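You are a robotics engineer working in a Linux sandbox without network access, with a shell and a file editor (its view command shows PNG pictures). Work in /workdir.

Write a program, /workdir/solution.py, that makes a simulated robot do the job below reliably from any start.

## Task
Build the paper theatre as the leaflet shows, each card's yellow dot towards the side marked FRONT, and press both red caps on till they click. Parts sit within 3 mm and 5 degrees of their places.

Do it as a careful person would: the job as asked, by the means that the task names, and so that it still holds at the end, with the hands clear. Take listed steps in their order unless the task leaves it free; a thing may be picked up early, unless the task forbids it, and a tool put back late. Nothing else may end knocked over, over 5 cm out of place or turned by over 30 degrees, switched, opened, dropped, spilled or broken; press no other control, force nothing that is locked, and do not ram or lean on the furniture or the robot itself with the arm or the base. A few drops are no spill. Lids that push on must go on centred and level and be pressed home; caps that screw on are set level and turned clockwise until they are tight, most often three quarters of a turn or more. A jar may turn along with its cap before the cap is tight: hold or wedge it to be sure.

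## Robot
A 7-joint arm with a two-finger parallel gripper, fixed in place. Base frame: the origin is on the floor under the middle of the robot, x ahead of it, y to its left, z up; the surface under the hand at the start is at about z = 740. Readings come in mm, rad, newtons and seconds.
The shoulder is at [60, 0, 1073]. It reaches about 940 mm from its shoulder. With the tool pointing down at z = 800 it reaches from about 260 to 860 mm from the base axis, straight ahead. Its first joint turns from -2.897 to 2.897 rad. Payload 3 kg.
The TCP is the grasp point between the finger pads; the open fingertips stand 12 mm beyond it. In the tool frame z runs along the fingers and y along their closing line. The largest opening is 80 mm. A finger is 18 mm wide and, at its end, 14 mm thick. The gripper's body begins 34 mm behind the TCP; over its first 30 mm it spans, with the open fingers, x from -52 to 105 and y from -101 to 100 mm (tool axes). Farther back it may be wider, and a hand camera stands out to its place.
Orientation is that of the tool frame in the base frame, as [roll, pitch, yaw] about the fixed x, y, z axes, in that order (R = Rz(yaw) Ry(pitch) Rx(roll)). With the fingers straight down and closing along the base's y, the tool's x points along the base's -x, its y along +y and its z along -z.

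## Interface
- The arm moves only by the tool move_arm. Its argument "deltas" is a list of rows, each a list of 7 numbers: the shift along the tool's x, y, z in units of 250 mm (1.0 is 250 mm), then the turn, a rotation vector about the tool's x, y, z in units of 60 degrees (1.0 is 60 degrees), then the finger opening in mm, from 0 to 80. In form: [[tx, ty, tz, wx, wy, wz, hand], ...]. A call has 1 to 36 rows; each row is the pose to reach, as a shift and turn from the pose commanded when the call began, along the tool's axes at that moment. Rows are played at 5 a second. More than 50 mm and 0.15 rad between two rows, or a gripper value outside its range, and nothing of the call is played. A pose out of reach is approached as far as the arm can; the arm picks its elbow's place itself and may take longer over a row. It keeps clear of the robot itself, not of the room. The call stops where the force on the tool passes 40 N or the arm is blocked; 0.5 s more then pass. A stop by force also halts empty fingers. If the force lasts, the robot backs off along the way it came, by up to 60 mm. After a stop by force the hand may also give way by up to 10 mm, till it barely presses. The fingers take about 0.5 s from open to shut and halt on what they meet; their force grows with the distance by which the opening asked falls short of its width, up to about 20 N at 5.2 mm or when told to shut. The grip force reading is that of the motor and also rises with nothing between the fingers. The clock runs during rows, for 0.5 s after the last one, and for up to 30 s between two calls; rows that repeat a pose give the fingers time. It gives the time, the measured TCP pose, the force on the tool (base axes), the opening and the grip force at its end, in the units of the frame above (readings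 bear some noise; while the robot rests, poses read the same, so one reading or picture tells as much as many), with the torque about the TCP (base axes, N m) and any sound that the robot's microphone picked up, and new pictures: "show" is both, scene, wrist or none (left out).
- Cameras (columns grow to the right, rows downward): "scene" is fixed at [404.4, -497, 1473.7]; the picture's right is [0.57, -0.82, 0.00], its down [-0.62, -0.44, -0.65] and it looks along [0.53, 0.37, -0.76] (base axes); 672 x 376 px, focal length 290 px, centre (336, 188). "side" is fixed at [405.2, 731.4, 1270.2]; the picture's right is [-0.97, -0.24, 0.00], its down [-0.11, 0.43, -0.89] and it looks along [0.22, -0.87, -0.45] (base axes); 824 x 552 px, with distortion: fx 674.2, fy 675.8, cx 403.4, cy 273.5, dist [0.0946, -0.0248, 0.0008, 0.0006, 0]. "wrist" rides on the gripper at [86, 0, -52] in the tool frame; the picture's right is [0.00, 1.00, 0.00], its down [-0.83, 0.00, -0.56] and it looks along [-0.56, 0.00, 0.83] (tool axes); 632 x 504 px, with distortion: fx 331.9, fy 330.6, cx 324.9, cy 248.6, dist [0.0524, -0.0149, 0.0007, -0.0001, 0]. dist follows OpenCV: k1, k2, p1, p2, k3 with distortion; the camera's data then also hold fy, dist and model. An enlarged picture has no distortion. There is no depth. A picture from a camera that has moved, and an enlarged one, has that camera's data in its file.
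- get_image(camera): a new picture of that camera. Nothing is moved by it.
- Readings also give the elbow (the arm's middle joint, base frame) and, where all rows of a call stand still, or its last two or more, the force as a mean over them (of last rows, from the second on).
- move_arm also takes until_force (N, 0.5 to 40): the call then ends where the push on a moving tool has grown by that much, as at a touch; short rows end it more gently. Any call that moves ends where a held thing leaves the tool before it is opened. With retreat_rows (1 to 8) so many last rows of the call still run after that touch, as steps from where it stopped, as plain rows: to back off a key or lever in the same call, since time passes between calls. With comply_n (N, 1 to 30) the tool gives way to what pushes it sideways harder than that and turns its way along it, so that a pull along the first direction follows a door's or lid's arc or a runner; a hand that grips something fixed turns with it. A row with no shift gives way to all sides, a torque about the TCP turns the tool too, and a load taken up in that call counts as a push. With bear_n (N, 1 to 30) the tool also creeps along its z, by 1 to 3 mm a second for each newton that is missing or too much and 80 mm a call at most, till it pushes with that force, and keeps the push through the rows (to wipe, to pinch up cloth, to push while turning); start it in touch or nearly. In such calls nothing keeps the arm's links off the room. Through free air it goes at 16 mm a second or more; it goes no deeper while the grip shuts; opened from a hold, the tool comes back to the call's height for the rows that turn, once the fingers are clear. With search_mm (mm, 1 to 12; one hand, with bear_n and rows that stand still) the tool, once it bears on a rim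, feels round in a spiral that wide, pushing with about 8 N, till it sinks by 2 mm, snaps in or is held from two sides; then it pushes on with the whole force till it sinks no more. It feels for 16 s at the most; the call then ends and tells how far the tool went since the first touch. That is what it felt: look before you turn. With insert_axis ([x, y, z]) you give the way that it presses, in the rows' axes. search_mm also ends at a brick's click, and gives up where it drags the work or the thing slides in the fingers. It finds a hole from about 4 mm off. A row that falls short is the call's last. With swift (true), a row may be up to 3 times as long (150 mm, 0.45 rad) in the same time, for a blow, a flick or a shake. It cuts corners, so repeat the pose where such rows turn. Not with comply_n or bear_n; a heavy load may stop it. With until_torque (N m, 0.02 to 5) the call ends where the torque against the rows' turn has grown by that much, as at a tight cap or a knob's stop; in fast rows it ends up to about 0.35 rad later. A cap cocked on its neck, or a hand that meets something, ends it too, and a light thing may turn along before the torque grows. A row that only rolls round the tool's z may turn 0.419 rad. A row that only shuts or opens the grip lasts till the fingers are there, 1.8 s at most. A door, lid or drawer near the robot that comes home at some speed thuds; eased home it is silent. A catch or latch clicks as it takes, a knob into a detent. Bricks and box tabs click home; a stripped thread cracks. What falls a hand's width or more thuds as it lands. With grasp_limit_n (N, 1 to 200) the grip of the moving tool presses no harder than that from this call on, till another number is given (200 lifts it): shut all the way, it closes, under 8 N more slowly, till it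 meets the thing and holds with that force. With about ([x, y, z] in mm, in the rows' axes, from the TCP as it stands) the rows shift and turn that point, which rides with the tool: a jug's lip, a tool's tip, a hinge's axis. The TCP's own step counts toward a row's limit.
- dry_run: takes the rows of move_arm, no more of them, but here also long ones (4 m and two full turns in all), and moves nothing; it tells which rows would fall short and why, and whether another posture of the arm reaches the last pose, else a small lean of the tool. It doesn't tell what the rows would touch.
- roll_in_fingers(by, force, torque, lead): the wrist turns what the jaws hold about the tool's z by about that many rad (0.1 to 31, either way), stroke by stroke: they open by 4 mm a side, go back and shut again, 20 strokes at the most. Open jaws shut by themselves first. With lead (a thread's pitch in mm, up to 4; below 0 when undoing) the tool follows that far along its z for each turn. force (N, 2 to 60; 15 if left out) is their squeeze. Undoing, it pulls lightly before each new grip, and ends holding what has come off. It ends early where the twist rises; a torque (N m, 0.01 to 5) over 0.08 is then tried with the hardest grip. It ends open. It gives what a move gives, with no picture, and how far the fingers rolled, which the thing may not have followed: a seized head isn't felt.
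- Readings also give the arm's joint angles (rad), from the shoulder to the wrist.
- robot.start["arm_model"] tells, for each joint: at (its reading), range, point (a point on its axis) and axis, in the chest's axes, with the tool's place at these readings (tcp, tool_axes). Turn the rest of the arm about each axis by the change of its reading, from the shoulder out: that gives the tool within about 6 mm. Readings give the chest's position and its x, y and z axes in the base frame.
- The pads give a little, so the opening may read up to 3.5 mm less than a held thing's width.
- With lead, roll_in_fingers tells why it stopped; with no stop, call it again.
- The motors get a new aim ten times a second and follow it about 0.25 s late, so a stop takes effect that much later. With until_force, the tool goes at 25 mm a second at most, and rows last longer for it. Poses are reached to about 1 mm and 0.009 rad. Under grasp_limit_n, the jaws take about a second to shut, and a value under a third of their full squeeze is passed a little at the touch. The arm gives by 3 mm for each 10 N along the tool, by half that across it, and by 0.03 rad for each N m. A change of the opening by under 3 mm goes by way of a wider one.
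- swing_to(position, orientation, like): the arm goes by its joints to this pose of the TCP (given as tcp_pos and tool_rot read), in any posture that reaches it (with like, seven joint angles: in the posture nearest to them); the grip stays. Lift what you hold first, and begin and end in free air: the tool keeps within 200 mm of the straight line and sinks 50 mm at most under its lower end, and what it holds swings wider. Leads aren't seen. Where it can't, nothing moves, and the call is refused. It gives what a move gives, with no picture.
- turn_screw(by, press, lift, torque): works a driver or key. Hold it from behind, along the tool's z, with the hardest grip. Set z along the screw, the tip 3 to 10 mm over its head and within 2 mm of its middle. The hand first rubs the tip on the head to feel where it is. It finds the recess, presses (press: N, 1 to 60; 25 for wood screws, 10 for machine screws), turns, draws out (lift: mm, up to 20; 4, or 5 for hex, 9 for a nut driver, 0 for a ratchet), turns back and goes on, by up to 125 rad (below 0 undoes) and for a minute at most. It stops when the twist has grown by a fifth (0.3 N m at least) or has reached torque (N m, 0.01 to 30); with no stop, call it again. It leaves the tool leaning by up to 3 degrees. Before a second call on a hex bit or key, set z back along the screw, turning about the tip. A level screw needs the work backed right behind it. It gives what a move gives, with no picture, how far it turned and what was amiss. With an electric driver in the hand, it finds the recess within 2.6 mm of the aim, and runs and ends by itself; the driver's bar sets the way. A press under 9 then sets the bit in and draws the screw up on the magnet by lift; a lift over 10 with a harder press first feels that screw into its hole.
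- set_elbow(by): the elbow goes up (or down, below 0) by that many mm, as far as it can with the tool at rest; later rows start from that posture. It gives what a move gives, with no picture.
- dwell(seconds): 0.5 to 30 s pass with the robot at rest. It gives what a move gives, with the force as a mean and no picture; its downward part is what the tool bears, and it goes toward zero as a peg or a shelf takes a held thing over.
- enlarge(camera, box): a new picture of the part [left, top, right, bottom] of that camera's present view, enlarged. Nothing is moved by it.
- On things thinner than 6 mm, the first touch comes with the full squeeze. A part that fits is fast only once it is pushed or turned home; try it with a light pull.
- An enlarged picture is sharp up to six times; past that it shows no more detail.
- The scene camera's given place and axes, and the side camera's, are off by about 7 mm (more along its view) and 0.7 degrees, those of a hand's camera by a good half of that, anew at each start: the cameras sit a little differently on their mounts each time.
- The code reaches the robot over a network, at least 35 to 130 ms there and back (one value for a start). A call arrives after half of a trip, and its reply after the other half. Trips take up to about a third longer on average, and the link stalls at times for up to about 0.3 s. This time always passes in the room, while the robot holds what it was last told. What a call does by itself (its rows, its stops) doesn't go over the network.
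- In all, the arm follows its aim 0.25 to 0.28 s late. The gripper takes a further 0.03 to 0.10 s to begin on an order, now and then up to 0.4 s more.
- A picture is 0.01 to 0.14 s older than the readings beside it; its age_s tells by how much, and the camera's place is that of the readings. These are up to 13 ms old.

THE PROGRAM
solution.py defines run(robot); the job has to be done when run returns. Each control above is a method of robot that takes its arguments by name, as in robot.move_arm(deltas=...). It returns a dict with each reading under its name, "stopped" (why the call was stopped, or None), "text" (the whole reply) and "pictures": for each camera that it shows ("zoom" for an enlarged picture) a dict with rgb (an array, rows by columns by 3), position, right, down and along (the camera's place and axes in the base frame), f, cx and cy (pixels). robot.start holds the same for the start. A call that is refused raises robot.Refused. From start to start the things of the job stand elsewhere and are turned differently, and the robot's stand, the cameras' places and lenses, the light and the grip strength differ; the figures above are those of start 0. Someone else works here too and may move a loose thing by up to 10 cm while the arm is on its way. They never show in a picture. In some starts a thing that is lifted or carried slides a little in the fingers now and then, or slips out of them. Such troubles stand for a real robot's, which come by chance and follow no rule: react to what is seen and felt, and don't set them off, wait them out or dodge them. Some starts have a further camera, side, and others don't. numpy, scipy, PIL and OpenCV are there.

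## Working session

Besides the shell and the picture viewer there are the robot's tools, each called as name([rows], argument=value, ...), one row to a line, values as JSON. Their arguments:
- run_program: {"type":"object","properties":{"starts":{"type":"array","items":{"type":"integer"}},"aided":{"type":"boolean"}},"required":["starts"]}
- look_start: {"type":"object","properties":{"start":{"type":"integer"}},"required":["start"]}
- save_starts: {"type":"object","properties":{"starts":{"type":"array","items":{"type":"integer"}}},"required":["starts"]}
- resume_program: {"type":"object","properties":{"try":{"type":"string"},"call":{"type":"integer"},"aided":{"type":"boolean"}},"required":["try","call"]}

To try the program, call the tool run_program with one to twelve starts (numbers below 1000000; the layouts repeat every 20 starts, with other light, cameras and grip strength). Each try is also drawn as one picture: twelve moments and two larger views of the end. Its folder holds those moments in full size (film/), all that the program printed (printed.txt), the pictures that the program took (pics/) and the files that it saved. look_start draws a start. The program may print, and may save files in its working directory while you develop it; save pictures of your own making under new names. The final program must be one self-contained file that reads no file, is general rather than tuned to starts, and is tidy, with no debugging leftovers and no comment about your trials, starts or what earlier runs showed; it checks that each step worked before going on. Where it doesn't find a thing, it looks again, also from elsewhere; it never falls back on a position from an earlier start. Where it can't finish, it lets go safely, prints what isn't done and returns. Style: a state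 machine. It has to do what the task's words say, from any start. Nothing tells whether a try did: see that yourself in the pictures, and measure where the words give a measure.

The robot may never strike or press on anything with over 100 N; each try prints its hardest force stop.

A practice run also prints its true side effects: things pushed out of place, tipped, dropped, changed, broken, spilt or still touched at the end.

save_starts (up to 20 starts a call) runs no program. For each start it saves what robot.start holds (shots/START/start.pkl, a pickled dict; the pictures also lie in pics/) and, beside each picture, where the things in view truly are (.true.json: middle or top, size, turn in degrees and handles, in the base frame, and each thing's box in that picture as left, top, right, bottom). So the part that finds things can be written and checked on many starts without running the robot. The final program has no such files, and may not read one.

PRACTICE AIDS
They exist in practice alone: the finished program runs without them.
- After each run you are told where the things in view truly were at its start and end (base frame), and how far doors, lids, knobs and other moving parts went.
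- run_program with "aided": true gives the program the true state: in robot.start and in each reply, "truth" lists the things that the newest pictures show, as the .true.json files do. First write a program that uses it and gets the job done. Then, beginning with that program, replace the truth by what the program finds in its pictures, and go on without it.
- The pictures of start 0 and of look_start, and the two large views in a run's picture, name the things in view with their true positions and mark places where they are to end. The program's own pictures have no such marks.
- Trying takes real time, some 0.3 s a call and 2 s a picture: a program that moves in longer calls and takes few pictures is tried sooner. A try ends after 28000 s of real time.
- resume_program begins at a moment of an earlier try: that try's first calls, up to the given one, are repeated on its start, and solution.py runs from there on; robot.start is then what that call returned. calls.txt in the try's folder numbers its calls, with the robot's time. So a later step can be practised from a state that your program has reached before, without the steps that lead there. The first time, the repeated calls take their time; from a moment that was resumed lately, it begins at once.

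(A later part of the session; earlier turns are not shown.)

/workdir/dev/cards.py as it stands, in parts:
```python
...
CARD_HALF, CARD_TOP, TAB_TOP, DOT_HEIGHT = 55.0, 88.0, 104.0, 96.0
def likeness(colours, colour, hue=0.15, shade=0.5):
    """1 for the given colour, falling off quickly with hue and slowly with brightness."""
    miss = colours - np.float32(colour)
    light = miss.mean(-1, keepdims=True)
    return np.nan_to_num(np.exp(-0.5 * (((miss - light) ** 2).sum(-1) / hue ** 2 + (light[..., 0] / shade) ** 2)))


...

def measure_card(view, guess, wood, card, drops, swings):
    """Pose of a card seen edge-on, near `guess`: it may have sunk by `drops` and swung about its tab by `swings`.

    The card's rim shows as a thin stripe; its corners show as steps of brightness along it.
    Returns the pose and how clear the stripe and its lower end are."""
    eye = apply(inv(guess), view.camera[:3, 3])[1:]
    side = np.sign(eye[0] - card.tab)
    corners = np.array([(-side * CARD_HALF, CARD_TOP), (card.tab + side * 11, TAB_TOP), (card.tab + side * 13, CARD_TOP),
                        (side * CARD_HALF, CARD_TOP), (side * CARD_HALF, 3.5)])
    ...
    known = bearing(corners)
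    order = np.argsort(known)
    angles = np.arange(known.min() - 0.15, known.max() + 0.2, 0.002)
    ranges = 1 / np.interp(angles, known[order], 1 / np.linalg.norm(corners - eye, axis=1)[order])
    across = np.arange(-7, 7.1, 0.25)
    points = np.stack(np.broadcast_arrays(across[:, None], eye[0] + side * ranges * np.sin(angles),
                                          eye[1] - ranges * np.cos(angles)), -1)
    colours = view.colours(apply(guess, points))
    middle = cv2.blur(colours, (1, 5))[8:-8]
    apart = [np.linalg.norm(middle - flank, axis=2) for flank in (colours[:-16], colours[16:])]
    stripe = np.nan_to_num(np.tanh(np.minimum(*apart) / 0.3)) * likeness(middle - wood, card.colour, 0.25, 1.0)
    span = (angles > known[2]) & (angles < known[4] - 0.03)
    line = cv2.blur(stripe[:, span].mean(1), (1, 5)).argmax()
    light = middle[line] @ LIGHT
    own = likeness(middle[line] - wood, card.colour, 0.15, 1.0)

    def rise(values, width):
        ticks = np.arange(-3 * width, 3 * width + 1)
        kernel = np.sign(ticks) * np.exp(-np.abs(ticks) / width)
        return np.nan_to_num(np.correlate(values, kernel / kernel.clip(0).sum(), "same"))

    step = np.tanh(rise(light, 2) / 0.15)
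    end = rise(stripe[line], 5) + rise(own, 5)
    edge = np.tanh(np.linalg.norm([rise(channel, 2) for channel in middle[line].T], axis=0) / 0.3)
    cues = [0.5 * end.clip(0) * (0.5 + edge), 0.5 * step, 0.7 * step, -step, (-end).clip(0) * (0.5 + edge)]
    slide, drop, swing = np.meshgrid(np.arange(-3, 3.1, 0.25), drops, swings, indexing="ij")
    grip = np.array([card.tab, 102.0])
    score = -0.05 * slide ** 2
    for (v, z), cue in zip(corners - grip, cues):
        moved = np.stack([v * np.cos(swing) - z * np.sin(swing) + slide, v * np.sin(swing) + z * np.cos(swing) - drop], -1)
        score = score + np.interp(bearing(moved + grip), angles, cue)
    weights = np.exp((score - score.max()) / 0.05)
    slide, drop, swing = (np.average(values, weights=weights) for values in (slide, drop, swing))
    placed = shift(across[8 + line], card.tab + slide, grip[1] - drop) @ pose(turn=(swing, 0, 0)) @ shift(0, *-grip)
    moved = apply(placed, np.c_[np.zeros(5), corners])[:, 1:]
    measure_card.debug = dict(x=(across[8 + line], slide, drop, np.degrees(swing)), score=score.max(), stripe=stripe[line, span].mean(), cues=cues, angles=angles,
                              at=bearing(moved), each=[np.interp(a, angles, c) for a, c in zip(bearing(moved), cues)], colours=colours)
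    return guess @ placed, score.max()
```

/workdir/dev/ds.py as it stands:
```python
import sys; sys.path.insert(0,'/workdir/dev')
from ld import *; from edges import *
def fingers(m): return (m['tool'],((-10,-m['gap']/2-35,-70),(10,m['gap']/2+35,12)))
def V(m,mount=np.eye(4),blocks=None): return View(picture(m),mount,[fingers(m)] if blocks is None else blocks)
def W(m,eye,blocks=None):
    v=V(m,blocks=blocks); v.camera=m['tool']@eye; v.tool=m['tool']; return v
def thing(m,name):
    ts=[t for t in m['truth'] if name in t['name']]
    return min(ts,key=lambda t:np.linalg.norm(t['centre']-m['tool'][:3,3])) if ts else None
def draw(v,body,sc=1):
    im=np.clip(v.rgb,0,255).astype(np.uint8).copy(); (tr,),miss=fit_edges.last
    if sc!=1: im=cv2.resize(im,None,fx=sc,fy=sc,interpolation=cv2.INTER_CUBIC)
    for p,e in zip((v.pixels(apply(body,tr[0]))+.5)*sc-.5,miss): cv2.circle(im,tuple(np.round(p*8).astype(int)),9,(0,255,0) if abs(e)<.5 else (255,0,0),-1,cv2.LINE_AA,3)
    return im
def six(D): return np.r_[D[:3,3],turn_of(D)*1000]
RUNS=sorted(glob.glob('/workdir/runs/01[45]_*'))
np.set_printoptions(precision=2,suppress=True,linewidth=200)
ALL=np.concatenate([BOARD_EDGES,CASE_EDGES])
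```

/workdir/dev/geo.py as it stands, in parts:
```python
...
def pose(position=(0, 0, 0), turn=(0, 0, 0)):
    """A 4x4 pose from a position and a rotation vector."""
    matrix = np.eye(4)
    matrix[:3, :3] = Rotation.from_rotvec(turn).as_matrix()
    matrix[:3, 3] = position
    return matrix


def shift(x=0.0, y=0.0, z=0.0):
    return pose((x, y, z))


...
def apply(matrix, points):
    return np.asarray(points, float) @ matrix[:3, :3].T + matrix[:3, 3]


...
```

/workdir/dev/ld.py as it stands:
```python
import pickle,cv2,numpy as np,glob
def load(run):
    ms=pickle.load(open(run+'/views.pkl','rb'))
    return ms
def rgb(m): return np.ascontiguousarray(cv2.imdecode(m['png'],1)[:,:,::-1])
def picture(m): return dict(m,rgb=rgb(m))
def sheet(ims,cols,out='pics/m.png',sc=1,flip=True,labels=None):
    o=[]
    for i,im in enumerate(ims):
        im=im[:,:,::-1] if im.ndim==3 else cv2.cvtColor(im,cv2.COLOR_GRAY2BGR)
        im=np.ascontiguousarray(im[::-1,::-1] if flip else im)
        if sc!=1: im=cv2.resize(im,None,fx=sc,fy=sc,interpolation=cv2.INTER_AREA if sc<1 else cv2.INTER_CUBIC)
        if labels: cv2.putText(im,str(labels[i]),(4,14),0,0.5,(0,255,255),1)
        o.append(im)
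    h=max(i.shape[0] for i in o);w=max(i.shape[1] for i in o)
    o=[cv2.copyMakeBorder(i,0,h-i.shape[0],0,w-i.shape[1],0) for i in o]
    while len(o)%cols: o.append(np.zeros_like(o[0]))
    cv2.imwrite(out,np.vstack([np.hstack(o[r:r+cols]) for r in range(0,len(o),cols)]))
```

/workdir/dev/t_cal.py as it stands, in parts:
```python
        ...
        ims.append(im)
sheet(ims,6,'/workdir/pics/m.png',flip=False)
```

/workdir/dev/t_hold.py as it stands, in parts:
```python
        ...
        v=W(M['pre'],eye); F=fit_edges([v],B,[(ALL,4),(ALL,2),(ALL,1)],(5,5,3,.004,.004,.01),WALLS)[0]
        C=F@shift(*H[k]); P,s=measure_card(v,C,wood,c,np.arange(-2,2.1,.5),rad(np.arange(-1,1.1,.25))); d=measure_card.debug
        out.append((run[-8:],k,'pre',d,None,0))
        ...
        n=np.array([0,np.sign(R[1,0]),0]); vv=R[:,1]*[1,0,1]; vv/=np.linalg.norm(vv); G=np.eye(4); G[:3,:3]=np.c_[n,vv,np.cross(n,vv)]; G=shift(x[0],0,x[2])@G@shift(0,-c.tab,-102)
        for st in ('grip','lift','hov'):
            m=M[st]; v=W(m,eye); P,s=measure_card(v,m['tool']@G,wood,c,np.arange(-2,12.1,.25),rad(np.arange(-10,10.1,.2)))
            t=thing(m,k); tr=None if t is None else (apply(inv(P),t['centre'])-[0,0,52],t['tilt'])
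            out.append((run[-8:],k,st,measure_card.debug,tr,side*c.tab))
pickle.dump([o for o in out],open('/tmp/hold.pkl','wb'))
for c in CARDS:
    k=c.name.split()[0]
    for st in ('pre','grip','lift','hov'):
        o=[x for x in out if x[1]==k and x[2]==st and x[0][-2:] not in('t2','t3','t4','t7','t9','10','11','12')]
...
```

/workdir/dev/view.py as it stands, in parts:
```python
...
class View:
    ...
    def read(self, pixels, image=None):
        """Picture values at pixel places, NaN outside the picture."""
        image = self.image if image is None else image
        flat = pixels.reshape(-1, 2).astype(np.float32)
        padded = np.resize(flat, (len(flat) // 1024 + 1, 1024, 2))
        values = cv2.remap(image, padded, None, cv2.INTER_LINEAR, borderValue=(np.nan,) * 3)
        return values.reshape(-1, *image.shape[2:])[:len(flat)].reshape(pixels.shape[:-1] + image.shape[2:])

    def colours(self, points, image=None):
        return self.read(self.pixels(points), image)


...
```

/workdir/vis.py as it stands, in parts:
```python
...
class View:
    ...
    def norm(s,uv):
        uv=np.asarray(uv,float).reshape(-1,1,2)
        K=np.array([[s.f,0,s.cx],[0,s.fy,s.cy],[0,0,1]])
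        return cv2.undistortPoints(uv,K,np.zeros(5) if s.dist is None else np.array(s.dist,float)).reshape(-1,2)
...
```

```bash
cd /workdir/dev; python - <<'E'
s=open('cards.py').read()
s=s.replace("middle = cv2.blur(colours, (1, 5))[8:-8]","middle = sum(colours[6 + k:len(across) - 10 + k] for k in range(5)) / 5")
open('cards.py','w').write(s)
E
python t_hold.py; cat > t_v.py <<'E'
from ds import *
out=pickle.load(open('/tmp/hold.pkl','rb'))
import sys
sel=[o for o in out if o[0].endswith(sys.argv[1]) and o[2] in sys.argv[2].split(',')]
ims=[]
for o in sel:
    d=o[3]; im=np.clip(np.exp(np.nan_to_num(d['colours']))-6,0,255); im=(255*(im/255)**.7).astype(np.uint8); im=cv2.resize(im,None,fx=2.5,fy=1,interpolation=cv2.INTER_CUBIC)
    im=cv2.copyMakeBorder(im,0,14,0,0,0)
    for a in d['at']:
        x=int((np.interp(a,d['angles'],np.arange(len(d['angles'])))+.5)*2.5); im[:14,x]=(255,255,0); im[44:57,x]=(255,255,0)
    cv2.putText(im,f"{o[0]} {o[1]} {o[2]} {np.round(d['x'],1)} {np.round(d['each'],1)} {o[4]}",(2,68),0,.4,(255,255,255))
    ims.append(im)
sheet(ims,1,'/workdir/pics/m.png',flip=False)
E
python t_v.py start1 grip,hov
```

```text
night pre [-0.25  0.69  1.17  0.74] [0.27 0.55 0.24 0.11] each [ 1.15 -0.17  0.45  0.72  1.29] min sc 2.90 stripe 0.89
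night grip [ 0.   -0.49  2.12  1.6 ] [0.31 0.51 0.65 0.51] each [1.14 0.01 0.31 0.01 1.6 ] min sc 2.82 stripe 0.83
night lift [ 0.   -0.46  2.06  1.47] [0.31 0.74 0.64 0.79] each [ 1.09 -0.    0.24  0.03  1.84] min sc 2.63 stripe 0.85
night hov [0.   0.84 0.46 0.28] [0.19 0.54 0.84 0.89] each [0.95 0.1  0.69 0.96 1.07] min sc 2.18 stripe 0.85
cloud pre [-0.5   0.29 -1.28 -0.19] [0.13 0.28 0.43 0.24] each [0.02 0.03 0.28 0.84 0.24] min sc 1.19 stripe 0.61
cloud grip [ 0.   -1.54 -1.67 -9.65] [0.25 1.31 0.85 4.25] each [ 0.    0.47 -0.08  0.08  1.54] min sc 1.35 stripe 0.60
cloud lift [ 0.   -0.01 -0.57 -0.16] [0.16 0.33 0.19 0.09] each [ 0.78  0.44 -0.05  0.44  1.92] min sc 2.73 stripe 0.43
cloud hov [ 0.    0.35 -1.17 -0.36] [0.22 0.45 0.26 0.1 ] each [0.2  0.4  0.63 0.9  1.23] min sc 3.10 stripe 0.68
mountain pre [-0.25 -0.13  0.74 -0.45] [0.56 0.11 0.57 0.16] each [ 1.06 -0.08  0.48  0.88  1.21] min sc 1.69 stripe 0.67
mountain grip [ 0.   -0.09 -0.08 -0.18] [0.25 0.27 0.4  0.15] each [1.07 0.42 0.41 0.87 1.59] min sc 3.09 stripe 0.78
mountain lift [ 0.   -0.08 -0.22 -0.09] [0.35 0.22 0.35 0.22] each [0.94 0.41 0.5  0.85 2.07] min sc 2.71 stripe 0.70
mountain hov [ 0.    0.17 -0.43 -0.09] [0.35 0.2  0.29 0.08] each [0.93 0.2  0.67 0.85 2.17] min sc 2.95 stripe 0.70
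snow pre [-0.25  0.87 -0.31  0.62] [0.11 1.   1.14 0.29] each [ 0.55 -0.33  0.52  0.79  0.42] min sc 1.79 stripe 0.65
snow grip [ 0.25  0.35 -0.58  2.73] [0.23 0.85 0.8  3.84] each [0.05 0.46 0.21 0.63 0.79] min sc 2.38 stripe 0.73
snow lift [ 0.   -0.38 -0.47  0.24] [0.78 0.32 4.18 1.95] each [1.08 0.43 0.07 0.35 1.71] min sc 1.78 stripe 0.41
snow hov [ 0.    0.32 -0.66  0.28] [0.17 0.49 0.37 0.1 ] each [0.86 0.34 0.69 0.95 0.89] min sc 3.03 stripe 0.78
cottage pre [ 0.25  0.01  1.34 -0.08] [0.51 0.11 0.71 0.1 ] each [ 0.08 -0.03  0.56  0.91  2.47] min sc 3.71 stripe 0.59
cottage grip [ 0.    0.07 -0.34 -0.19] [0.29 0.31 0.28 0.06] each [0.1  0.49 0.6  0.63 2.42] min sc 3.82 stripe 0.60
cottage lift [ 0.   -0.02 -0.33 -0.03] [0.29 0.27 0.29 0.11] each [0.04 0.43 0.66 0.88 2.16] min sc 3.95 stripe 0.69
cottage hov [ 0.   -0.27  0.92 -0.1 ] [0.44 0.48 3.91 0.22] each [ 0.01 -0.02  0.21  1.    2.09] min sc 3.42 stripe 0.59
fir pre [-0.25  0.28  1.55  0.36] [0.44 0.21 0.33 0.2 ] each [ 0.29 -0.19  0.63  0.87  1.19] min sc 2.65 stripe 0.88
fir grip [-0.25  0.14 -0.26  0.23] [0.26 0.21 0.4  0.07] each [0.53 0.48 0.23 0.9  1.43] min sc 3.31 stripe 0.88
fir lift [ 0.   -0.02 -0.18  0.01] [0.26 0.27 0.4  0.16] each [0.8  0.47 0.59 0.91 1.55] min sc 3.94 stripe 0.88
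fir hov [ 0.    0.03 -0.35  0.19] [0.26 0.2  0.33 0.11] each [ 0.69 -0.16  0.7   0.98  1.67] min sc 3.47 stripe 0.83
fence pre [ 0.25  0.08 -1.28  0.09] [0.62 0.8  0.69 0.25] each [ 0.39 -0.22  0.39  0.88  2.03] min sc 1.67 stripe 0.53
fence grip [ 0.    0.24 -0.35 -0.01] [0.87 0.56 3.64 0.47] each [0.01 0.48 0.57 0.93 2.  ] min sc 1.93 stripe 0.53
fence lift [-0.25  0.23 -0.51  0.08] [0.29 0.29 0.31 0.15] each [0.   0.31 0.51 0.93 1.98] min sc 3.65 stripe 0.50
fence hov [ 2.    0.05  7.76 -0.3 ] [2.14 1.51 1.77 1.5 ] each [0.01 0.5  0.07 0.79 2.02] min sc 2.82 stripe 0.41
window pre [ 0.75  0.2  -0.76 -0.04] [0.47 0.41 1.26 0.45] each [ 0.15 -0.01  0.35  0.43  0.03] min sc 0.27 stripe 0.63
window grip [ 0.75  0.06  0.26 -0.37] [0.37 0.37 2.35 1.67] each [0.96 0.29 0.25 0.15 0.1 ] min sc 1.47 stripe 0.72
window lift [ 0.25 -0.29 -0.04 -0.29] [0.26 0.38 0.4  0.24] each [1.16 0.39 0.35 0.48 2.24] min sc 3.45 stripe 0.85
window hov [ 0.   -0.13 -0.52 -0.27] [0.27 0.3  0.41 0.1 ] each [0.76 0.13 0.64 0.86 2.13] min sc 3.65 stripe 0.78
```

View /workdir/pics/m.png

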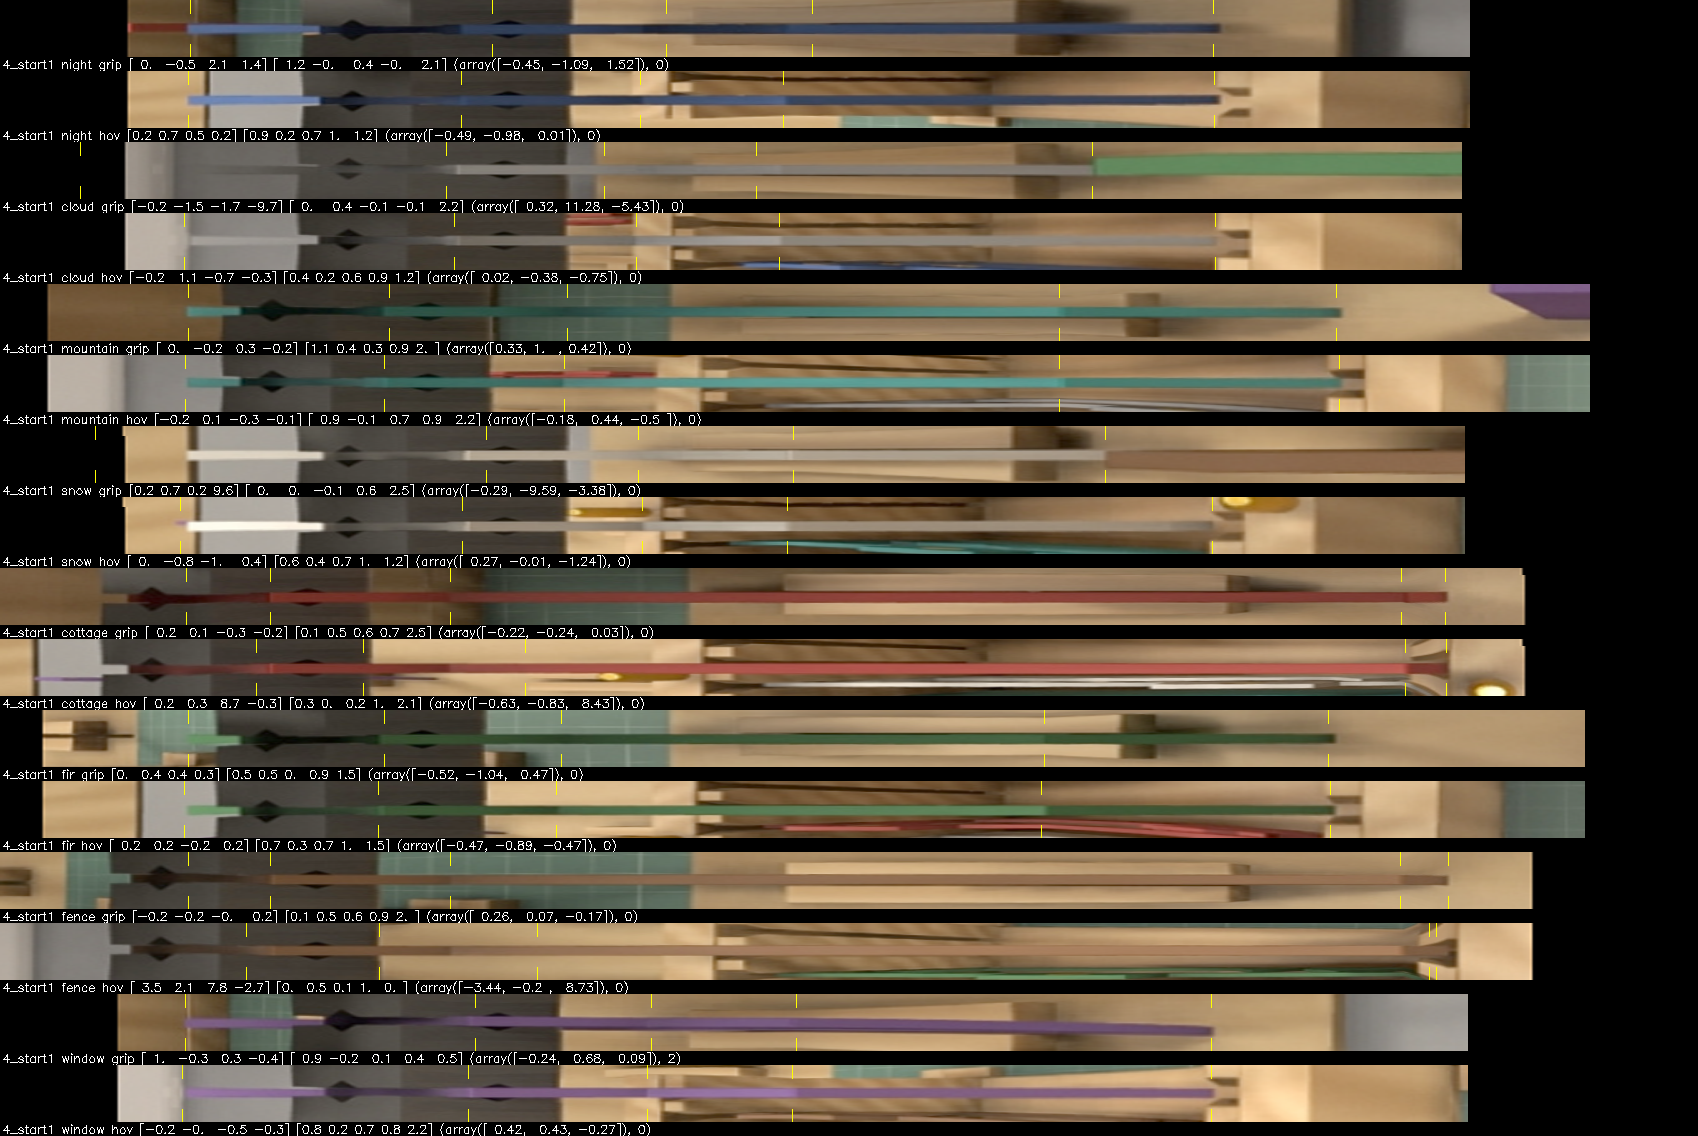

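```bash
cd /workdir/dev; python - <<'E'
s=open('cards.py').read()
s=s[:s.index("def measure_card")]
s+='''def rise(values, width):
    """How much higher the values are just after each place than just before it."""
    ticks = np.arange(-3 * width, 3 * width + 1)
    kernel = np.sign(ticks) * np.exp(-np.abs(ticks) / width)
    return np.nan_to_num(np.correlate(values, kernel / kernel.clip(0).sum(), "same"))


class Rim:
    """A card seen edge-on: a thin stripe, along which its corners show as steps of brightness."""

    def __init__(self, view, guess, wood, card, reach):
        self.card, self.guess = card, guess
        self.eye = apply(inv(guess), view.camera[:3, 3])[1:]
        side = self.side = np.sign(self.eye[0] - card.tab)
        self.corners = np.array([(-side * CARD_HALF, CARD_TOP), (card.tab - side * 11, TAB_TOP),
                                 (card.tab + side * 11, TAB_TOP), (card.tab + side * 13, CARD_TOP),
                                 (side * CARD_HALF, CARD_TOP), (side * CARD_HALF, 3.0)])
        known = self.bearing(self.corners)
        order = [1, 2, 3, 4] + [5] * int(known[5] > known[4])
        self.angles = np.arange(known.min() - 0.15, known.max() + 0.2, 0.002)
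        ranges = 1 / np.interp(self.angles, known[order], 1 / np.linalg.norm(self.corners - self.eye, axis=1)[order])
        across = np.arange(-reach - 2, reach + 2.1, 0.25)
        points = np.broadcast_arrays(across[:, None], self.eye[0] + side * ranges * np.sin(self.angles),
                                     self.eye[1] - ranges * np.cos(self.angles))
        colours = view.colours(apply(guess, np.stack(points, -1))) - wood
        middle = sum(colours[6 + k:len(across) - 10 + k] for k in range(5)) / 5
        apart = np.minimum(*(np.linalg.norm(middle - flank, axis=2) for flank in (colours[:-16], colours[16:])))
        stripes = np.nan_to_num(np.tanh(apart / 0.3)) * likeness(middle, card.colour, 0.25, 1.0)
        strength = stripes[:, (self.angles > known[2]) & (self.angles < known[4])].mean(1)
        line = cv2.blur(strength, (1, 5)).argmax()
        self.offset, self.strength = across[8 + line], strength[line]
        self.colours, self.stripe = middle[line], stripes[line]
        self.debug = colours + wood

    def bearing(self, points):
        return np.arctan2(self.side * (points[..., 0] - self.eye[0]), self.eye[1] - points[..., 1])

    def fit(self):
        """The card's pose after it may have sunk and swung in the fingers, and how well that explains the stripe."""
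        step = np.tanh(rise(self.colours @ LIGHT, 2) / 0.15)
        sharp = np.tanh(np.linalg.norm([rise(channel, 2) for channel in self.colours.T], axis=0) / 0.3)
        begin = rise(self.stripe + likeness(self.colours, self.card.colour, 0.15, 1.0), 5) * (0.5 + sharp)
        slide, drop, swing = np.meshgrid(np.arange(-3, 3.1, 0.25), np.arange(-3, 11, 0.25),
                                         rad(np.arange(-12, 12.1, 0.2)), indexing="ij")
        grip = np.array([self.card.tab, 102.0])
        far, tab_far, tab_near, base, top, bottom = (self.bearing(grip + np.stack(
            [v * np.cos(swing) - z * np.sin(swing) + slide, v * np.sin(swing) + z * np.cos(swing) - drop], -1))
            for v, z in self.corners - grip)

        def cue(values, angle):
            return np.interp(angle, self.angles, values)

        each = (np.where(far < tab_far - 0.015, 0.5 * cue(begin.clip(0), far), 0.3), -0.7 * cue(step, tab_far),
                0.5 * cue(step, tab_near), 0.7 * cue(step, base), np.where(bottom > top + 0.015, -cue(step, top), 0.5),
                cue((-begin).clip(0), np.maximum(top, bottom)))
        score = sum(each) - 0.1 * slide ** 2
        weights = np.exp((score - score.max()) / 0.05)
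        i = np.unravel_index(score.argmax(), score.shape)
        far_off = (np.abs(drop - drop[i]) > 2) | (np.abs(swing - swing[i]) > rad(1.2))
        slide, drop, swing = (np.average(values, weights=weights) for values in (slide, drop, swing))
        placed = shift(self.offset, grip[0] + slide, grip[1] - drop) @ pose(turn=(swing, 0, 0)) @ shift(0, *-grip)
        self.info = dict(x=(self.offset, slide, drop, np.degrees(swing)), score=score.max(), margin=score.max()-score[far_off].max(), stripe=self.strength, angles=self.angles, colours=self.debug,
                         at=[a[i] for a in (far, tab_far, tab_near, base, top, bottom)], each=[e[i] for e in each])
        return self.guess @ placed, score.max()
'''
open('cards.py','w').write(s)
s=open('t_hold.py').read()
s=s.replace("P,s=measure_card(v,C,wood,c,np.arange(-2,2.1,.5),rad(np.arange(-1,1.1,.25))); d=measure_card.debug","r=Rim(v,C,wood,c,5); r.fit(); d=r.info")
s=s.replace("P,s=measure_card(v,m['tool']@G,wood,c,np.arange(-2,12.1,.25),rad(np.arange(-10,10.1,.2)))","r=Rim(v,m['tool']@G,wood,c,1); P,s=r.fit()").replace("measure_card.debug","r.info")
s=s.replace("('grip','lift','hov'):\n            m","('lift','hov'):\n            m").replace("('pre','grip','lift','hov')","('pre','lift','hov')")
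s+='''
print()
for o in out:
    if o[2]!='pre' and o[4] and (abs(o[3]['x'][2])>1.5 or abs(o[3]['x'][3])>.7 or np.abs(o[4][0]).max()>2.2 or o[3]['margin']<.3): print(*o[:3],np.round(o[3]['x'],1),'sc %.1f m %.2f'%(o[3]['score'],o[3]['margin']),o[4][0].round(1),o[4][1])
'''
open('t_hold.py','w').write(s)
E
python t_hold.py
```

```text
night pre [-0.25  0.63  0.76  0.78] [0.27 0.25 0.5  0.35] each [ 1.07  0.32 -0.24  0.42  0.76  1.28] min sc 2.53 stripe 0.88
night lift [ 0.   -0.22  2.23  1.33] [0.54 0.34 1.31 1.01] each [0.5  0.67 0.02 0.22 0.07 1.66] min sc 1.82 stripe 0.77
night hov [ 0.    0.43 -0.22  0.42] [0.29 0.29 0.8  2.03] each [0.31 0.7  0.18 0.69 0.96 1.06] min sc 2.27 stripe 0.91
cloud pre [-0.5   0.24 -0.8  -3.44] [0.7  0.15 2.5  1.29] each [ 0.    0.02 -0.02  0.19  0.81  1.17] min sc 0.84 stripe 0.59
cloud lift [ 0.   -0.16 -0.47 -0.19] [0.16 0.41 0.22 0.17] each [ 0.55  0.67  0.43 -0.06  0.44  1.93] min sc 3.02 stripe 0.48
cloud hov [ 0.    0.33 -1.02 -0.4 ] [0.47 0.31 0.24 0.1 ] each [0.16 0.7  0.37 0.63 0.86 1.19] min sc 3.35 stripe 0.44
mountain pre [-0.25 -0.07  0.51 -0.42] [1.05 0.15 3.1  1.84] each [ 0.82  0.59 -0.05  0.49  0.86  1.21] min sc 1.36 stripe 0.67
mountain lift [ 0.   -0.01 -0.36 -0.2 ] [0.42 0.24 0.54 0.57] each [0.36 0.7  0.43 0.49 0.87 2.05] min sc 2.72 stripe 0.63
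mountain hov [ 0.    0.06 -0.48 -0.19] [0.4  0.23 0.28 0.17] each [0.74 0.7  0.11 0.66 0.84 2.15] min sc 2.33 stripe 0.71
snow pre [-0.25  0.36  0.35  2.96] [1.22 0.28 1.42 0.33] each [ 0.04  0.46 -0.22  0.51  0.82  1.74] min sc 1.07 stripe 0.59
snow lift [ 0.   -0.24 -0.37  0.26] [0.44 0.33 0.14 0.05] each [0.96 0.7  0.45 0.05 0.37 2.25] min sc 3.31 stripe 0.47
snow hov [ 0.    0.31 -0.46  0.17] [0.29 0.27 0.18 0.22] each [0.91 0.7  0.31 0.69 0.93 0.89] min sc 3.61 stripe 0.92
cottage pre [ 0.25  0.19  2.11 -0.12] [0.55 0.08 0.26 0.1 ] each [ 0.3   0.05 -0.    0.53  0.89  2.42] min sc 3.95 stripe 0.62
cottage lift [ 0.   -0.02 -0.31 -0.04] [0.36 0.27 0.24 0.12] each [0.3  0.7  0.4  0.67 0.86 2.16] min sc 4.88 stripe 0.71
cottage hov [ 0.   -0.2  -0.88 -0.07] [0.53 0.28 0.42 0.16] each [ 0.3   0.69 -0.02  0.68  0.99  2.06] min sc 3.98 stripe 0.62
fir pre [-0.25 -0.05  0.03  0.39] [0.48 0.26 0.63 0.2 ] each [ 0.32  0.25 -0.38  0.67  0.88  1.21] min sc 2.74 stripe 0.75
fir lift [ 0.    0.06 -0.4   0.06] [0.22 0.23 0.39 0.19] each [0.66 0.7  0.47 0.58 0.88 1.53] min sc 4.17 stripe 0.78
fir hov [ 0.   -0.09 -0.29  0.25] [0.29 0.2  0.47 0.13] each [ 0.49  0.7  -0.02  0.69  0.96  1.59] min sc 3.86 stripe 0.74
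fence pre [0.   0.13 0.19 0.03] [0.49 0.44 1.34 0.95] each [ 0.3   0.35 -0.06  0.59  0.91  1.97] min sc 2.67 stripe 0.53
fence lift [-0.25  0.21 -0.59 -0.06] [0.55 0.3  0.42 0.15] each [0.3  0.7  0.31 0.51 0.92 1.95] min sc 4.24 stripe 0.50
fence hov [ 0.    0.24 -0.54  0.51] [0.6  0.31 0.52 0.23] each [0.3  0.7  0.13 0.62 0.97 1.56] min sc 4.13 stripe 0.42
window pre [-0.25  0.2  -0.22 -1.08] [0.32 0.39 1.31 5.04] each [0.01 0.42 0.01 0.33 0.75 0.01] min sc 1.27 stripe 0.69
window lift [ 0.   -0.3  -0.3  -0.41] [0.4  0.4  0.73 0.24] each [0.42 0.7  0.36 0.34 0.52 2.09] min sc 3.51 stripe 0.85
window hov [ 0.   -0.05 -0.58 -0.38] [0.37 0.36 0.34 0.19] each [0.47 0.7  0.13 0.64 0.89 2.11] min sc 2.77 stripe 0.81

4_start1 night lift [ 0.2 -0.4  2.2  1.4] sc 3.3 m 0.64 [-0.4 -0.8  1.6] 0
4_start1 fence hov [-1.  -0.2 -0.1  0.8] sc 4.1 m 0.53 [ 1.1 -0.6 -0.7] 0
4_start2 night lift [0.  0.7 2.5 2.2] sc 4.0 m 0.42 [ 0.5 -0.4  1.9] 0
4_start2 night hov [ 0.   1.1  0.2 -3. ] sc 3.7 m 0.02 [-0.5  0.9 -1.6] 3
4_start2 cloud hov [0.  0.4 1.4 2.3] sc 3.9 m 0.55 [-0.   0.4 -0.8] 2
4_start2 snow hov [ 0.  -0.2 -0.9  0.8] sc 4.2 m 0.52 [ 0.1 -0.9 -1.5] 0
4_start2 fence hov [ 0.   0.1 -0.4  1.1] sc 4.3 m 0.94 [-0.2 -1.  -0.6] 0
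4_start4 night lift [0.2 0.1 1.7 1.9] sc 3.7 m 0.15 [-0.6 -0.8  1.6] 0
4_start4 night hov [ 0.   0.9 -0.9  0.9] sc 4.3 m 0.94 [ 0.3 -0.4 -1. ] 0
4_start4 cottage lift [ 0.  -0.3  1.2  2.2] sc 4.6 m 0.04 [-0.4  0.5 -0.3] 3
4_start4 cottage hov [ 0.  -0.1  0.5  0.9] sc 3.7 m 0.24 [-0.1  1.1 -1.5] 3
4_start4 fence hov [ 0.   0.5 -0.9  1. ] sc 4.4 m 0.78 [-0.1 -1.2 -1.2] 0
_start10 night lift [-0.2  0.2  2.4  2.3] sc 3.4 m 0.36 [-0.  -1.1  2.1] 0
_start10 window hov [ 0.2 -1.  -0.8  1.3] sc 4.8 m 0.80 [ 0.  -0.9 -1.2] 1
_start11 night lift [0.  0.3 0.2 1.9] sc 3.3 m 0.18 [-0.2 -0.7 -0.8] 0
_start11 night hov [ 0.   0.5 -2.1  1. ] sc 3.9 m 0.55 [ 0.2 -0.3 -1.8] 0
_start11 cottage hov [-1.  -0.4  4.4  6.7] sc 2.2 m 0.08 [  0.9 -26.   40. ] 38
_start11 fir lift [-0.2  1.   1.5  0.4] sc 5.7 m 1.66 [ 0.6 -1.1 -0.7] 0
_start11 fence hov [0.  0.4 0.3 1.9] sc 4.6 m 1.13 [-0.9 -1.4 -1.5] 1
_start11 window hov [ 0.2  0.  -2.6  0.2] sc 2.8 m 0.16 [ 1.5 -1.9 -1.8] 2
_start12 night lift [0.2 0.1 1.  1.2] sc 2.8 m 0.44 [-0.2 -1.3  1. ] 0
_start12 night hov [ 1.  -0.4 -1.3 -1. ] sc 2.3 m 0.02 [-1.5  0.9  0. ] 0
_start12 cloud lift [-1.   0.3 -1.8 -0.6] sc 2.3 m 0.67 [ 1.6 -0.3 -1.7] 0
_start12 cloud hov [-1.   0.3 -1.9 -0.2] sc 3.4 m 0.59 [ 1.  -1.2 -1.5] 0
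_start12 snow lift [ 0.2 -1.5 -0.5 -7.6] sc 2.6 m 0.25 [0.  8.4 3.7] 1
_start12 cottage hov [-1.   0.5  9.5 -0.1] sc 4.4 m 0.37 [ 0.7 -0.9  9.6] 0
_start12 fir hov [ 1.  -0.8 -1.2 -1.8] sc 2.7 m 0.05 [-0.7  2.  -2. ] 0
_start12 fence hov [ 1.  -0.3  9.   0.2] sc 4.0 m 0.15 [-1.5 -0.1  8.3] 0
_start14 night hov [ 0.   0.5 -0.2 -5.1] sc 2.3 m 0.02 [0.  3.7 2.9] 0
_start17 night lift [ 0.  -0.7  3.8 -0.3] sc 3.8 m 0.78 [ 0.1 -1.5  2. ] 2
_start17 night hov [ 0.   0.2  1.1 -1.6] sc 4.0 m 0.82 [ 0.1 -0.9  0.4] 2
_start19 night lift [ 0.  -0.2  2.   1.3] sc 3.0 m 0.50 [-0.1 -1.4  1.1] 0
_start19 cottage hov [ 0.   0.1 -1.6 -0.2] sc 4.6 m 0.63 [ 0.3  0.7 -1.2] 0
5_start3 night lift [-1.  -0.3  0.9  2.3] sc 3.0 m 0.08 [1.3 0.1 0.3] 0
5_start3 night hov [-0.5  1.  -1.4  1.1] sc 3.9 m 0.97 [ 0.8 -0.7 -1.6] 0
5_start3 mountain hov [ 1.  -0.  -0.7 -0.6] sc 3.1 m 0.27 [-0.9  0.6 -0.5] 0
5_start3 fir hov [-1.  -0.6  0.9  0.9] sc 2.8 m 0.21 [ 1.2 -1.3 -1.9] 1
5_start3 fence lift [-1.   0.  -1.5  0.2] sc 4.3 m 0.20 [ 0.8  0.3 -0.3] 0
5_start3 fence hov [1.  0.1 0.  0.1] sc 4.5 m 0.39 [-1.3 -4.4 -4.5] 6
5_start3 window hov [-0.2  0.5 -1.5 -0.9] sc 3.9 m 0.67 [ 0.4  0.2 -1. ] 0
5_start5 night lift [-1.  -0.2  4.   3. ] sc 1.8 m 0.25 [ 0.7 -0.6  3. ] 0
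5_start5 night hov [-0.2  0.8 -1.3  1.1] sc 3.6 m 0.61 [ 0.1 -0.4 -2.2] 0
5_start5 window lift [ 1.  -0.2  1.4 -0.9] sc 3.5 m 0.01 [-0.7  1.3  1.4] 0
5_start6 night lift [ 1.  -0.5  2.7  2.2] sc 2.6 m 0.36 [-1.4 -1.1  2. ] 0
5_start6 window hov [-1.  -0.2 -0.3 -0.1] sc 2.8 m 0.16 [ 0.6  0.5 -0. ] 0
5_start7 night lift [0.2 0.2 2.9 2.4] sc 3.7 m 0.06 [-0.4 -0.9  1.1] 1
5_start7 night hov [ 0.2  1.   0.9 -1.4] sc 3.6 m 0.26 [-0.  -0.2 -2.1] 3
5_start7 cloud lift [ 0.  -0.8  2.   2. ] sc 4.1 m 0.80 [ 0.6 -0.3 -1.2] 3
5_start7 cloud hov [-1.  -1.3  5.1  3. ] sc 4.5 m 1.03 [ 0.4  0.  -0.6] 4
5_start7 cottage hov [ 1.  -0.1  0.9 10.8] sc 2.0 m 0.01 [ -1.4 -25.3  41.3] 29
5_start7 fir hov [ 0.  -0.4 -0.4 -0.5] sc 2.8 m 0.10 [-0.8  0.2 -0.4] 1
5_start7 fence hov [ 1.  -0.1  0.2  1.3] sc 4.1 m 0.03 [-1.5 -0.9 -0.9] 1
5_start7 window hov [-0.2 -0.2 -0.1 -1.2] sc 5.1 m 1.17 [0.7 0.1 0.3] 2
5_start8 night lift [ 0.  -0.1  1.4  1.3] sc 3.5 m 0.35 [-0.3 -1.2  2.2] 0
5_start8 night hov [ 0.  -0.  -0.8  1. ] sc 4.2 m 0.61 [ 0.  -1.3 -0.3] 0
5_start8 mountain lift [-1.   0.2 -1.7 -1.8] sc 2.7 m 0.01 [ 0.7  1.7 -0.5] 0
5_start8 mountain hov [ 1.  -0.  -0.5 -0.6] sc 2.3 m 0.03 [-0.8  0.7 -0.4] 0
5_start8 snow hov [ 0.   0.3 -0.3  0.8] sc 4.1 m 0.48 [-0.4 -1.  -0.5] 0
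5_start8 cottage hov [-1.  -0.2 -0.2  0.4] sc 4.0 m 0.18 [ 0.7 -0.2  0.9] 0
5_start8 fir hov [ 0.  -0.3 -1.3  0.5] sc 4.4 m 0.19 [-0.4 -0.8 -1.3] 0
5_start8 fence hov [ 0.8  0.  -0.5  0.8] sc 4.3 m 0.62 [-0.3 -0.8 -0. ] 0
5_start8 window hov [-0.2  0.6 -1.  -0.8] sc 4.8 m 0.90 [-0.2 -0.2 -1.7] 0
5_start9 night lift [ 0.  -0.1  1.5  1.2] sc 3.1 m 0.68 [-0.2 -1.3  1.4] 0
```

```bash
cd /workdir/dev; python - <<'E'
s=open('cards.py').read()
s=s.replace('''        line = cv2.blur(strength, (1, 5)).argmax()
''','''        near = np.abs(np.arange(len(strength)) - np.convolve(strength, np.ones(5), "same").argmax()) <= 5
        line = round(np.average(np.arange(len(strength)), weights=near * (strength - strength.max() / 2).clip(1e-6)))
''')
s=s.replace('''        sharp = np.tanh(np.linalg.norm([rise(channel, 2) for channel in self.colours.T], axis=0) / 0.3)
        begin = rise(self.stripe + likeness(self.colours, self.card.colour, 0.15, 1.0), 5) * (0.5 + sharp)
''','''        slope = np.linalg.norm([rise(np.exp(channel), 1) for channel in self.colours.T], axis=0)
        peaks = 1 + np.flatnonzero((slope[1:-1] >= slope[:-2]) & (slope[1:-1] > slope[2:]))
        bumps = np.exp(-0.5 * ((self.angles[:, None] - self.angles[peaks]) / 0.005) ** 2)
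        sharp = np.tanh(slope / np.exp(self.colours @ LIGHT) / 0.2)
        begin = 1.5 * np.nan_to_num(sharp) * rise(self.stripe + likeness(self.colours, self.card.colour, 0.15, 1.0), 5)
''')
s=s.replace("return np.interp(angle, self.angles, values)","return np.interp(angle, self.angles, (bumps * values[peaks].clip(0)).max(1))")
s=s.replace("0.5 * cue(begin.clip(0), far), 0.3), -0.7 * cue(step, tab_far)","0.5 * cue(begin, far), 0.3), 0.7 * cue(-step, tab_far)").replace("-cue(step, top), 0.5)","cue(-step, top), 0.5)").replace("cue((-begin).clip(0),","cue(-begin,")
open('cards.py','w').write(s)
s=open('t_hold.py').read()
s=s.replace("Rim(v,m['tool']@G,wood,c,1)","Rim(v,m['tool']@G,wood,c,2)").replace("if o[2]!='pre' and","if o[2]=='hov' and")
open('t_hold.py','w').write(s)
E
python t_hold.py
```

```text
night pre [-0.25  0.66  0.27  0.79] [0.27 0.51 0.45 0.48] each [1.01 0.43 0.   0.3  0.84 1.23] min sc 2.85 stripe 0.88
night lift [ 0.    0.03 -0.48  0.12] [0.25 0.15 0.57 0.85] each [0.1  0.68 0.48 0.03 0.   1.46] min sc 2.76 stripe 0.83
night hov [ 0.    0.15 -0.39  0.14] [0.25 0.52 0.56 0.74] each [0.43 0.69 0.14 0.68 0.95 0.68] min sc 2.46 stripe 0.88
cloud pre [-0.5   0.1  -1.08 -3.11] [0.79 0.17 0.26 3.51] each [0.   0.   0.06 0.23 0.81 1.22] min sc 1.00 stripe 0.59
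cloud lift [ 0.   -0.2  -0.46 -0.27] [0.16 0.34 0.22 0.1 ] each [0.57 0.64 0.45 0.01 0.45 1.91] min sc 3.08 stripe 0.48
cloud hov [ 0.   -0.08 -0.54 -0.25] [0.23 0.32 0.22 0.09] each [0.23 0.68 0.35 0.61 0.9  1.19] min sc 3.66 stripe 0.83
mountain pre [-0.25  0.34 -0.57 -0.01] [0.98 0.16 3.82 3.56] each [0.71 0.65 0.01 0.55 0.87 0.74] min sc 1.80 stripe 0.68
mountain lift [ 0.    0.25 -0.57  0.01] [0.46 0.27 0.18 0.03] each [0.56 0.69 0.42 0.49 0.88 1.71] min sc 2.38 stripe 0.73
mountain hov [ 0.    0.35 -0.66 -0.04] [0.36 0.33 0.11 0.1 ] each [0.74 0.69 0.2  0.63 0.84 1.79] min sc 3.44 stripe 0.66
snow pre [-0.25  0.34  0.12  2.91] [1.22 0.3  1.52 0.55] each [0.01 0.48 0.   0.51 0.83 1.79] min sc 1.17 stripe 0.59
snow lift [ 0.   -0.06 -0.26  0.24] [0.43 0.26 0.15 0.1 ] each [1.01 0.69 0.44 0.15 0.34 1.98] min sc 3.37 stripe 0.52
snow hov [ 0.25  0.39 -0.17  0.26] [0.23 0.26 0.21 0.25] each [0.82 0.68 0.25 0.67 0.94 0.88] min sc 3.71 stripe 0.92
cottage pre [ 0.25 -0.06 -0.   -0.32] [0.55 0.11 0.19 0.08] each [0.3  0.   0.   0.68 0.87 2.17] min sc 3.67 stripe 0.62
cottage lift [ 0.   -0.06 -0.48 -0.22] [0.25 0.26 0.21 0.13] each [0.3  0.69 0.43 0.66 0.86 1.9 ] min sc 4.62 stripe 0.70
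cottage hov [ 0.   -0.26 -0.7  -0.29] [0.37 0.32 0.25 0.3 ] each [0.3  0.67 0.01 0.68 0.98 1.7 ] min sc 3.67 stripe 0.64
fir pre [ 0.   -0.07 -0.21  0.57] [0.44 0.21 0.41 0.4 ] each [0.27 0.36 0.   0.67 0.86 0.94] min sc 2.99 stripe 0.75
fir lift [ 0.   -0.12 -0.61 -0.17] [0.22 0.19 0.31 0.13] each [0.57 0.69 0.47 0.6  0.91 1.3 ] min sc 3.86 stripe 0.78
fir hov [ 0.   -0.32 -0.65  0.  ] [0.25 0.14 0.27 0.04] each [0.62 0.69 0.04 0.68 0.98 1.18] min sc 3.55 stripe 0.76
fence pre [ 0.25  0.28 -0.47  0.01] [0.47 0.32 0.51 0.15] each [0.3  0.34 0.   0.65 0.9  1.95] min sc 2.86 stripe 0.53
fence lift [-0.25  0.25 -0.51  0.02] [0.26 0.3  0.42 0.12] each [0.3  0.68 0.31 0.54 0.91 1.95] min sc 4.53 stripe 0.55
fence hov [ 0.    0.24 -0.55  0.58] [0.49 0.28 0.41 0.24] each [0.3  0.69 0.1  0.62 0.96 1.66] min sc 3.35 stripe 0.42
window pre [-0.25  0.08 -0.53 -0.29] [0.26 0.14 0.3  2.13] each [0.52 0.57 0.   0.45 0.79 0.  ] min sc 1.49 stripe 0.69
window lift [ 0.   -0.09 -0.51 -0.08] [0.25 0.2  0.29 0.09] each [0.49 0.68 0.42 0.31 0.54 1.75] min sc 3.28 stripe 0.84
window hov [ 0.    0.1  -0.57 -0.24] [0.22 0.17 0.26 0.15] each [0.47 0.68 0.15 0.63 0.88 1.91] min sc 3.89 stripe 0.78

4_start1 fence hov [-0.2 -0.3 -0.   0.9] sc 4.4 m 0.98 [ 0.3 -0.7 -0.7] 0
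4_start2 night hov [ 0.   2.1  1.1 -3.1] sc 3.7 m 0.60 [-0.5 -0.1 -0.7] 3
4_start2 cloud hov [0.  0.3 1.6 2.2] sc 3.8 m 0.65 [-0.   0.6 -0.6] 2
4_start2 snow hov [ 0.   0.3 -0.3  0.9] sc 4.0 m 0.34 [ 0.1 -1.4 -0.8] 0
4_start2 fence hov [ 0.   0.1 -0.4  1.3] sc 4.1 m 0.65 [-0.2 -1.1 -0.7] 0
4_start4 cottage hov [ 0.  -0.1  1.   1.8] sc 3.0 m 0.04 [-0.1  0.3 -0.6] 3
4_start4 fence hov [ 0.   0.5 -1.   1.2] sc 4.3 m 0.69 [-0.1 -1.5 -1.4] 0
_start10 window hov [ 0.2 -1.4 -0.3  1.6] sc 4.9 m 0.83 [ 0.  -0.6 -0.6] 1
_start11 night hov [ 0.   0.7 -1.5  0.5] sc 3.6 m 0.82 [ 0.2 -0.1 -1. ] 0
_start11 cottage hov [-0.2  0.1 -0.7  7.9] sc 1.6 m 0.02 [  0.1 -27.4  36.1] 38
_start11 fence hov [0.  0.4 0.1 1.8] sc 4.5 m 1.09 [-0.9 -1.4 -1.7] 1
_start11 window hov [ 0.2 -0.4 -2.2  0. ] sc 2.7 m 0.23 [ 1.5 -1.4 -1.4] 2
_start12 cottage hov [-0.8  0.5  7.9 -0.4] sc 4.3 m 0.12 [ 0.5 -0.7  7.9] 0
_start12 fence hov [ 1.2 -0.1  3.8  0.3] sc 4.1 m 0.06 [-1.7 -0.3  3.1] 0
_start14 night hov [ 0.   0.1 -0.7  0.3] sc 2.5 m 0.06 [ 0.  -0.6 -0.3] 0
_start17 night hov [ 0.  -0.3  0.9 -1.9] sc 3.7 m 1.05 [ 0.1 -0.1  0.4] 2
_start17 cottage hov [ 0.   0.5 -0.5 -0.9] sc 3.7 m 0.95 [-0.2  1.1 -0.4] 0
5_start3 fir hov [-0.8  0.2  2.7 -0.3] sc 3.2 m 0.23 [ 1.  -0.9 -0.2] 1
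5_start3 fence hov [1.2 0.  0.6 0.2] sc 4.4 m 0.30 [-1.5 -4.4 -4. ] 6
5_start3 window hov [ 0.   0.1 -0.9 -0.7] sc 4.3 m 0.89 [ 0.1  0.4 -0.4] 0
5_start7 night hov [ 0.2  1.6  1.4 -2.3] sc 3.3 m 0.31 [-0.   0.2 -1.2] 3
5_start7 cloud hov [-0.2 -1.3  5.1  3.2] sc 3.9 m 0.77 [-0.3 -0.3 -0.5] 4
5_start7 cottage hov [ 0.8  0.1 -0.2 11.1] sc 2.0 m 0.02 [ -1.2 -25.7  40.4] 29
5_start7 fir hov [ 0.  -0.2 -0.1 -0.3] sc 3.0 m 0.26 [-0.8 -0.1 -0.1] 1
5_start7 fence hov [-1.2 -0.2  1.   1.6] sc 3.9 m 0.25 [ 0.7 -0.9 -0.3] 1
5_start7 window hov [-0.2  0.2 -0.3 -1.2] sc 5.2 m 1.59 [ 0.7 -0.3  0. ] 2
5_start8 snow hov [0.2 0.4 0.1 0.8] sc 4.1 m 0.71 [-0.7 -1.2 -0.1] 0
5_start8 fence hov [ 1.2  0.2 -0.6  0.9] sc 3.3 m 0.04 [-0.8 -1.  -0.1] 0
```

```bash
cd /workdir/dev
cat > t_v.py <<'E'
from ds import *
ims=[];lab=[]
for r in (RUNS[1],RUNS[3],RUNS[8]):
  ms=load(r)
  for st in ('roof_pre','roof_lift','roof_hov'):
    m=[m for m in ms if m['tag']==st][0]
    ims.append(rgb(m)); lab.append(r[-7:]+st)
sheet(ims,3,'/workdir/pics/m.png',sc=1,labels=lab)
E
python t_v.py
```

```text
(no output)
```

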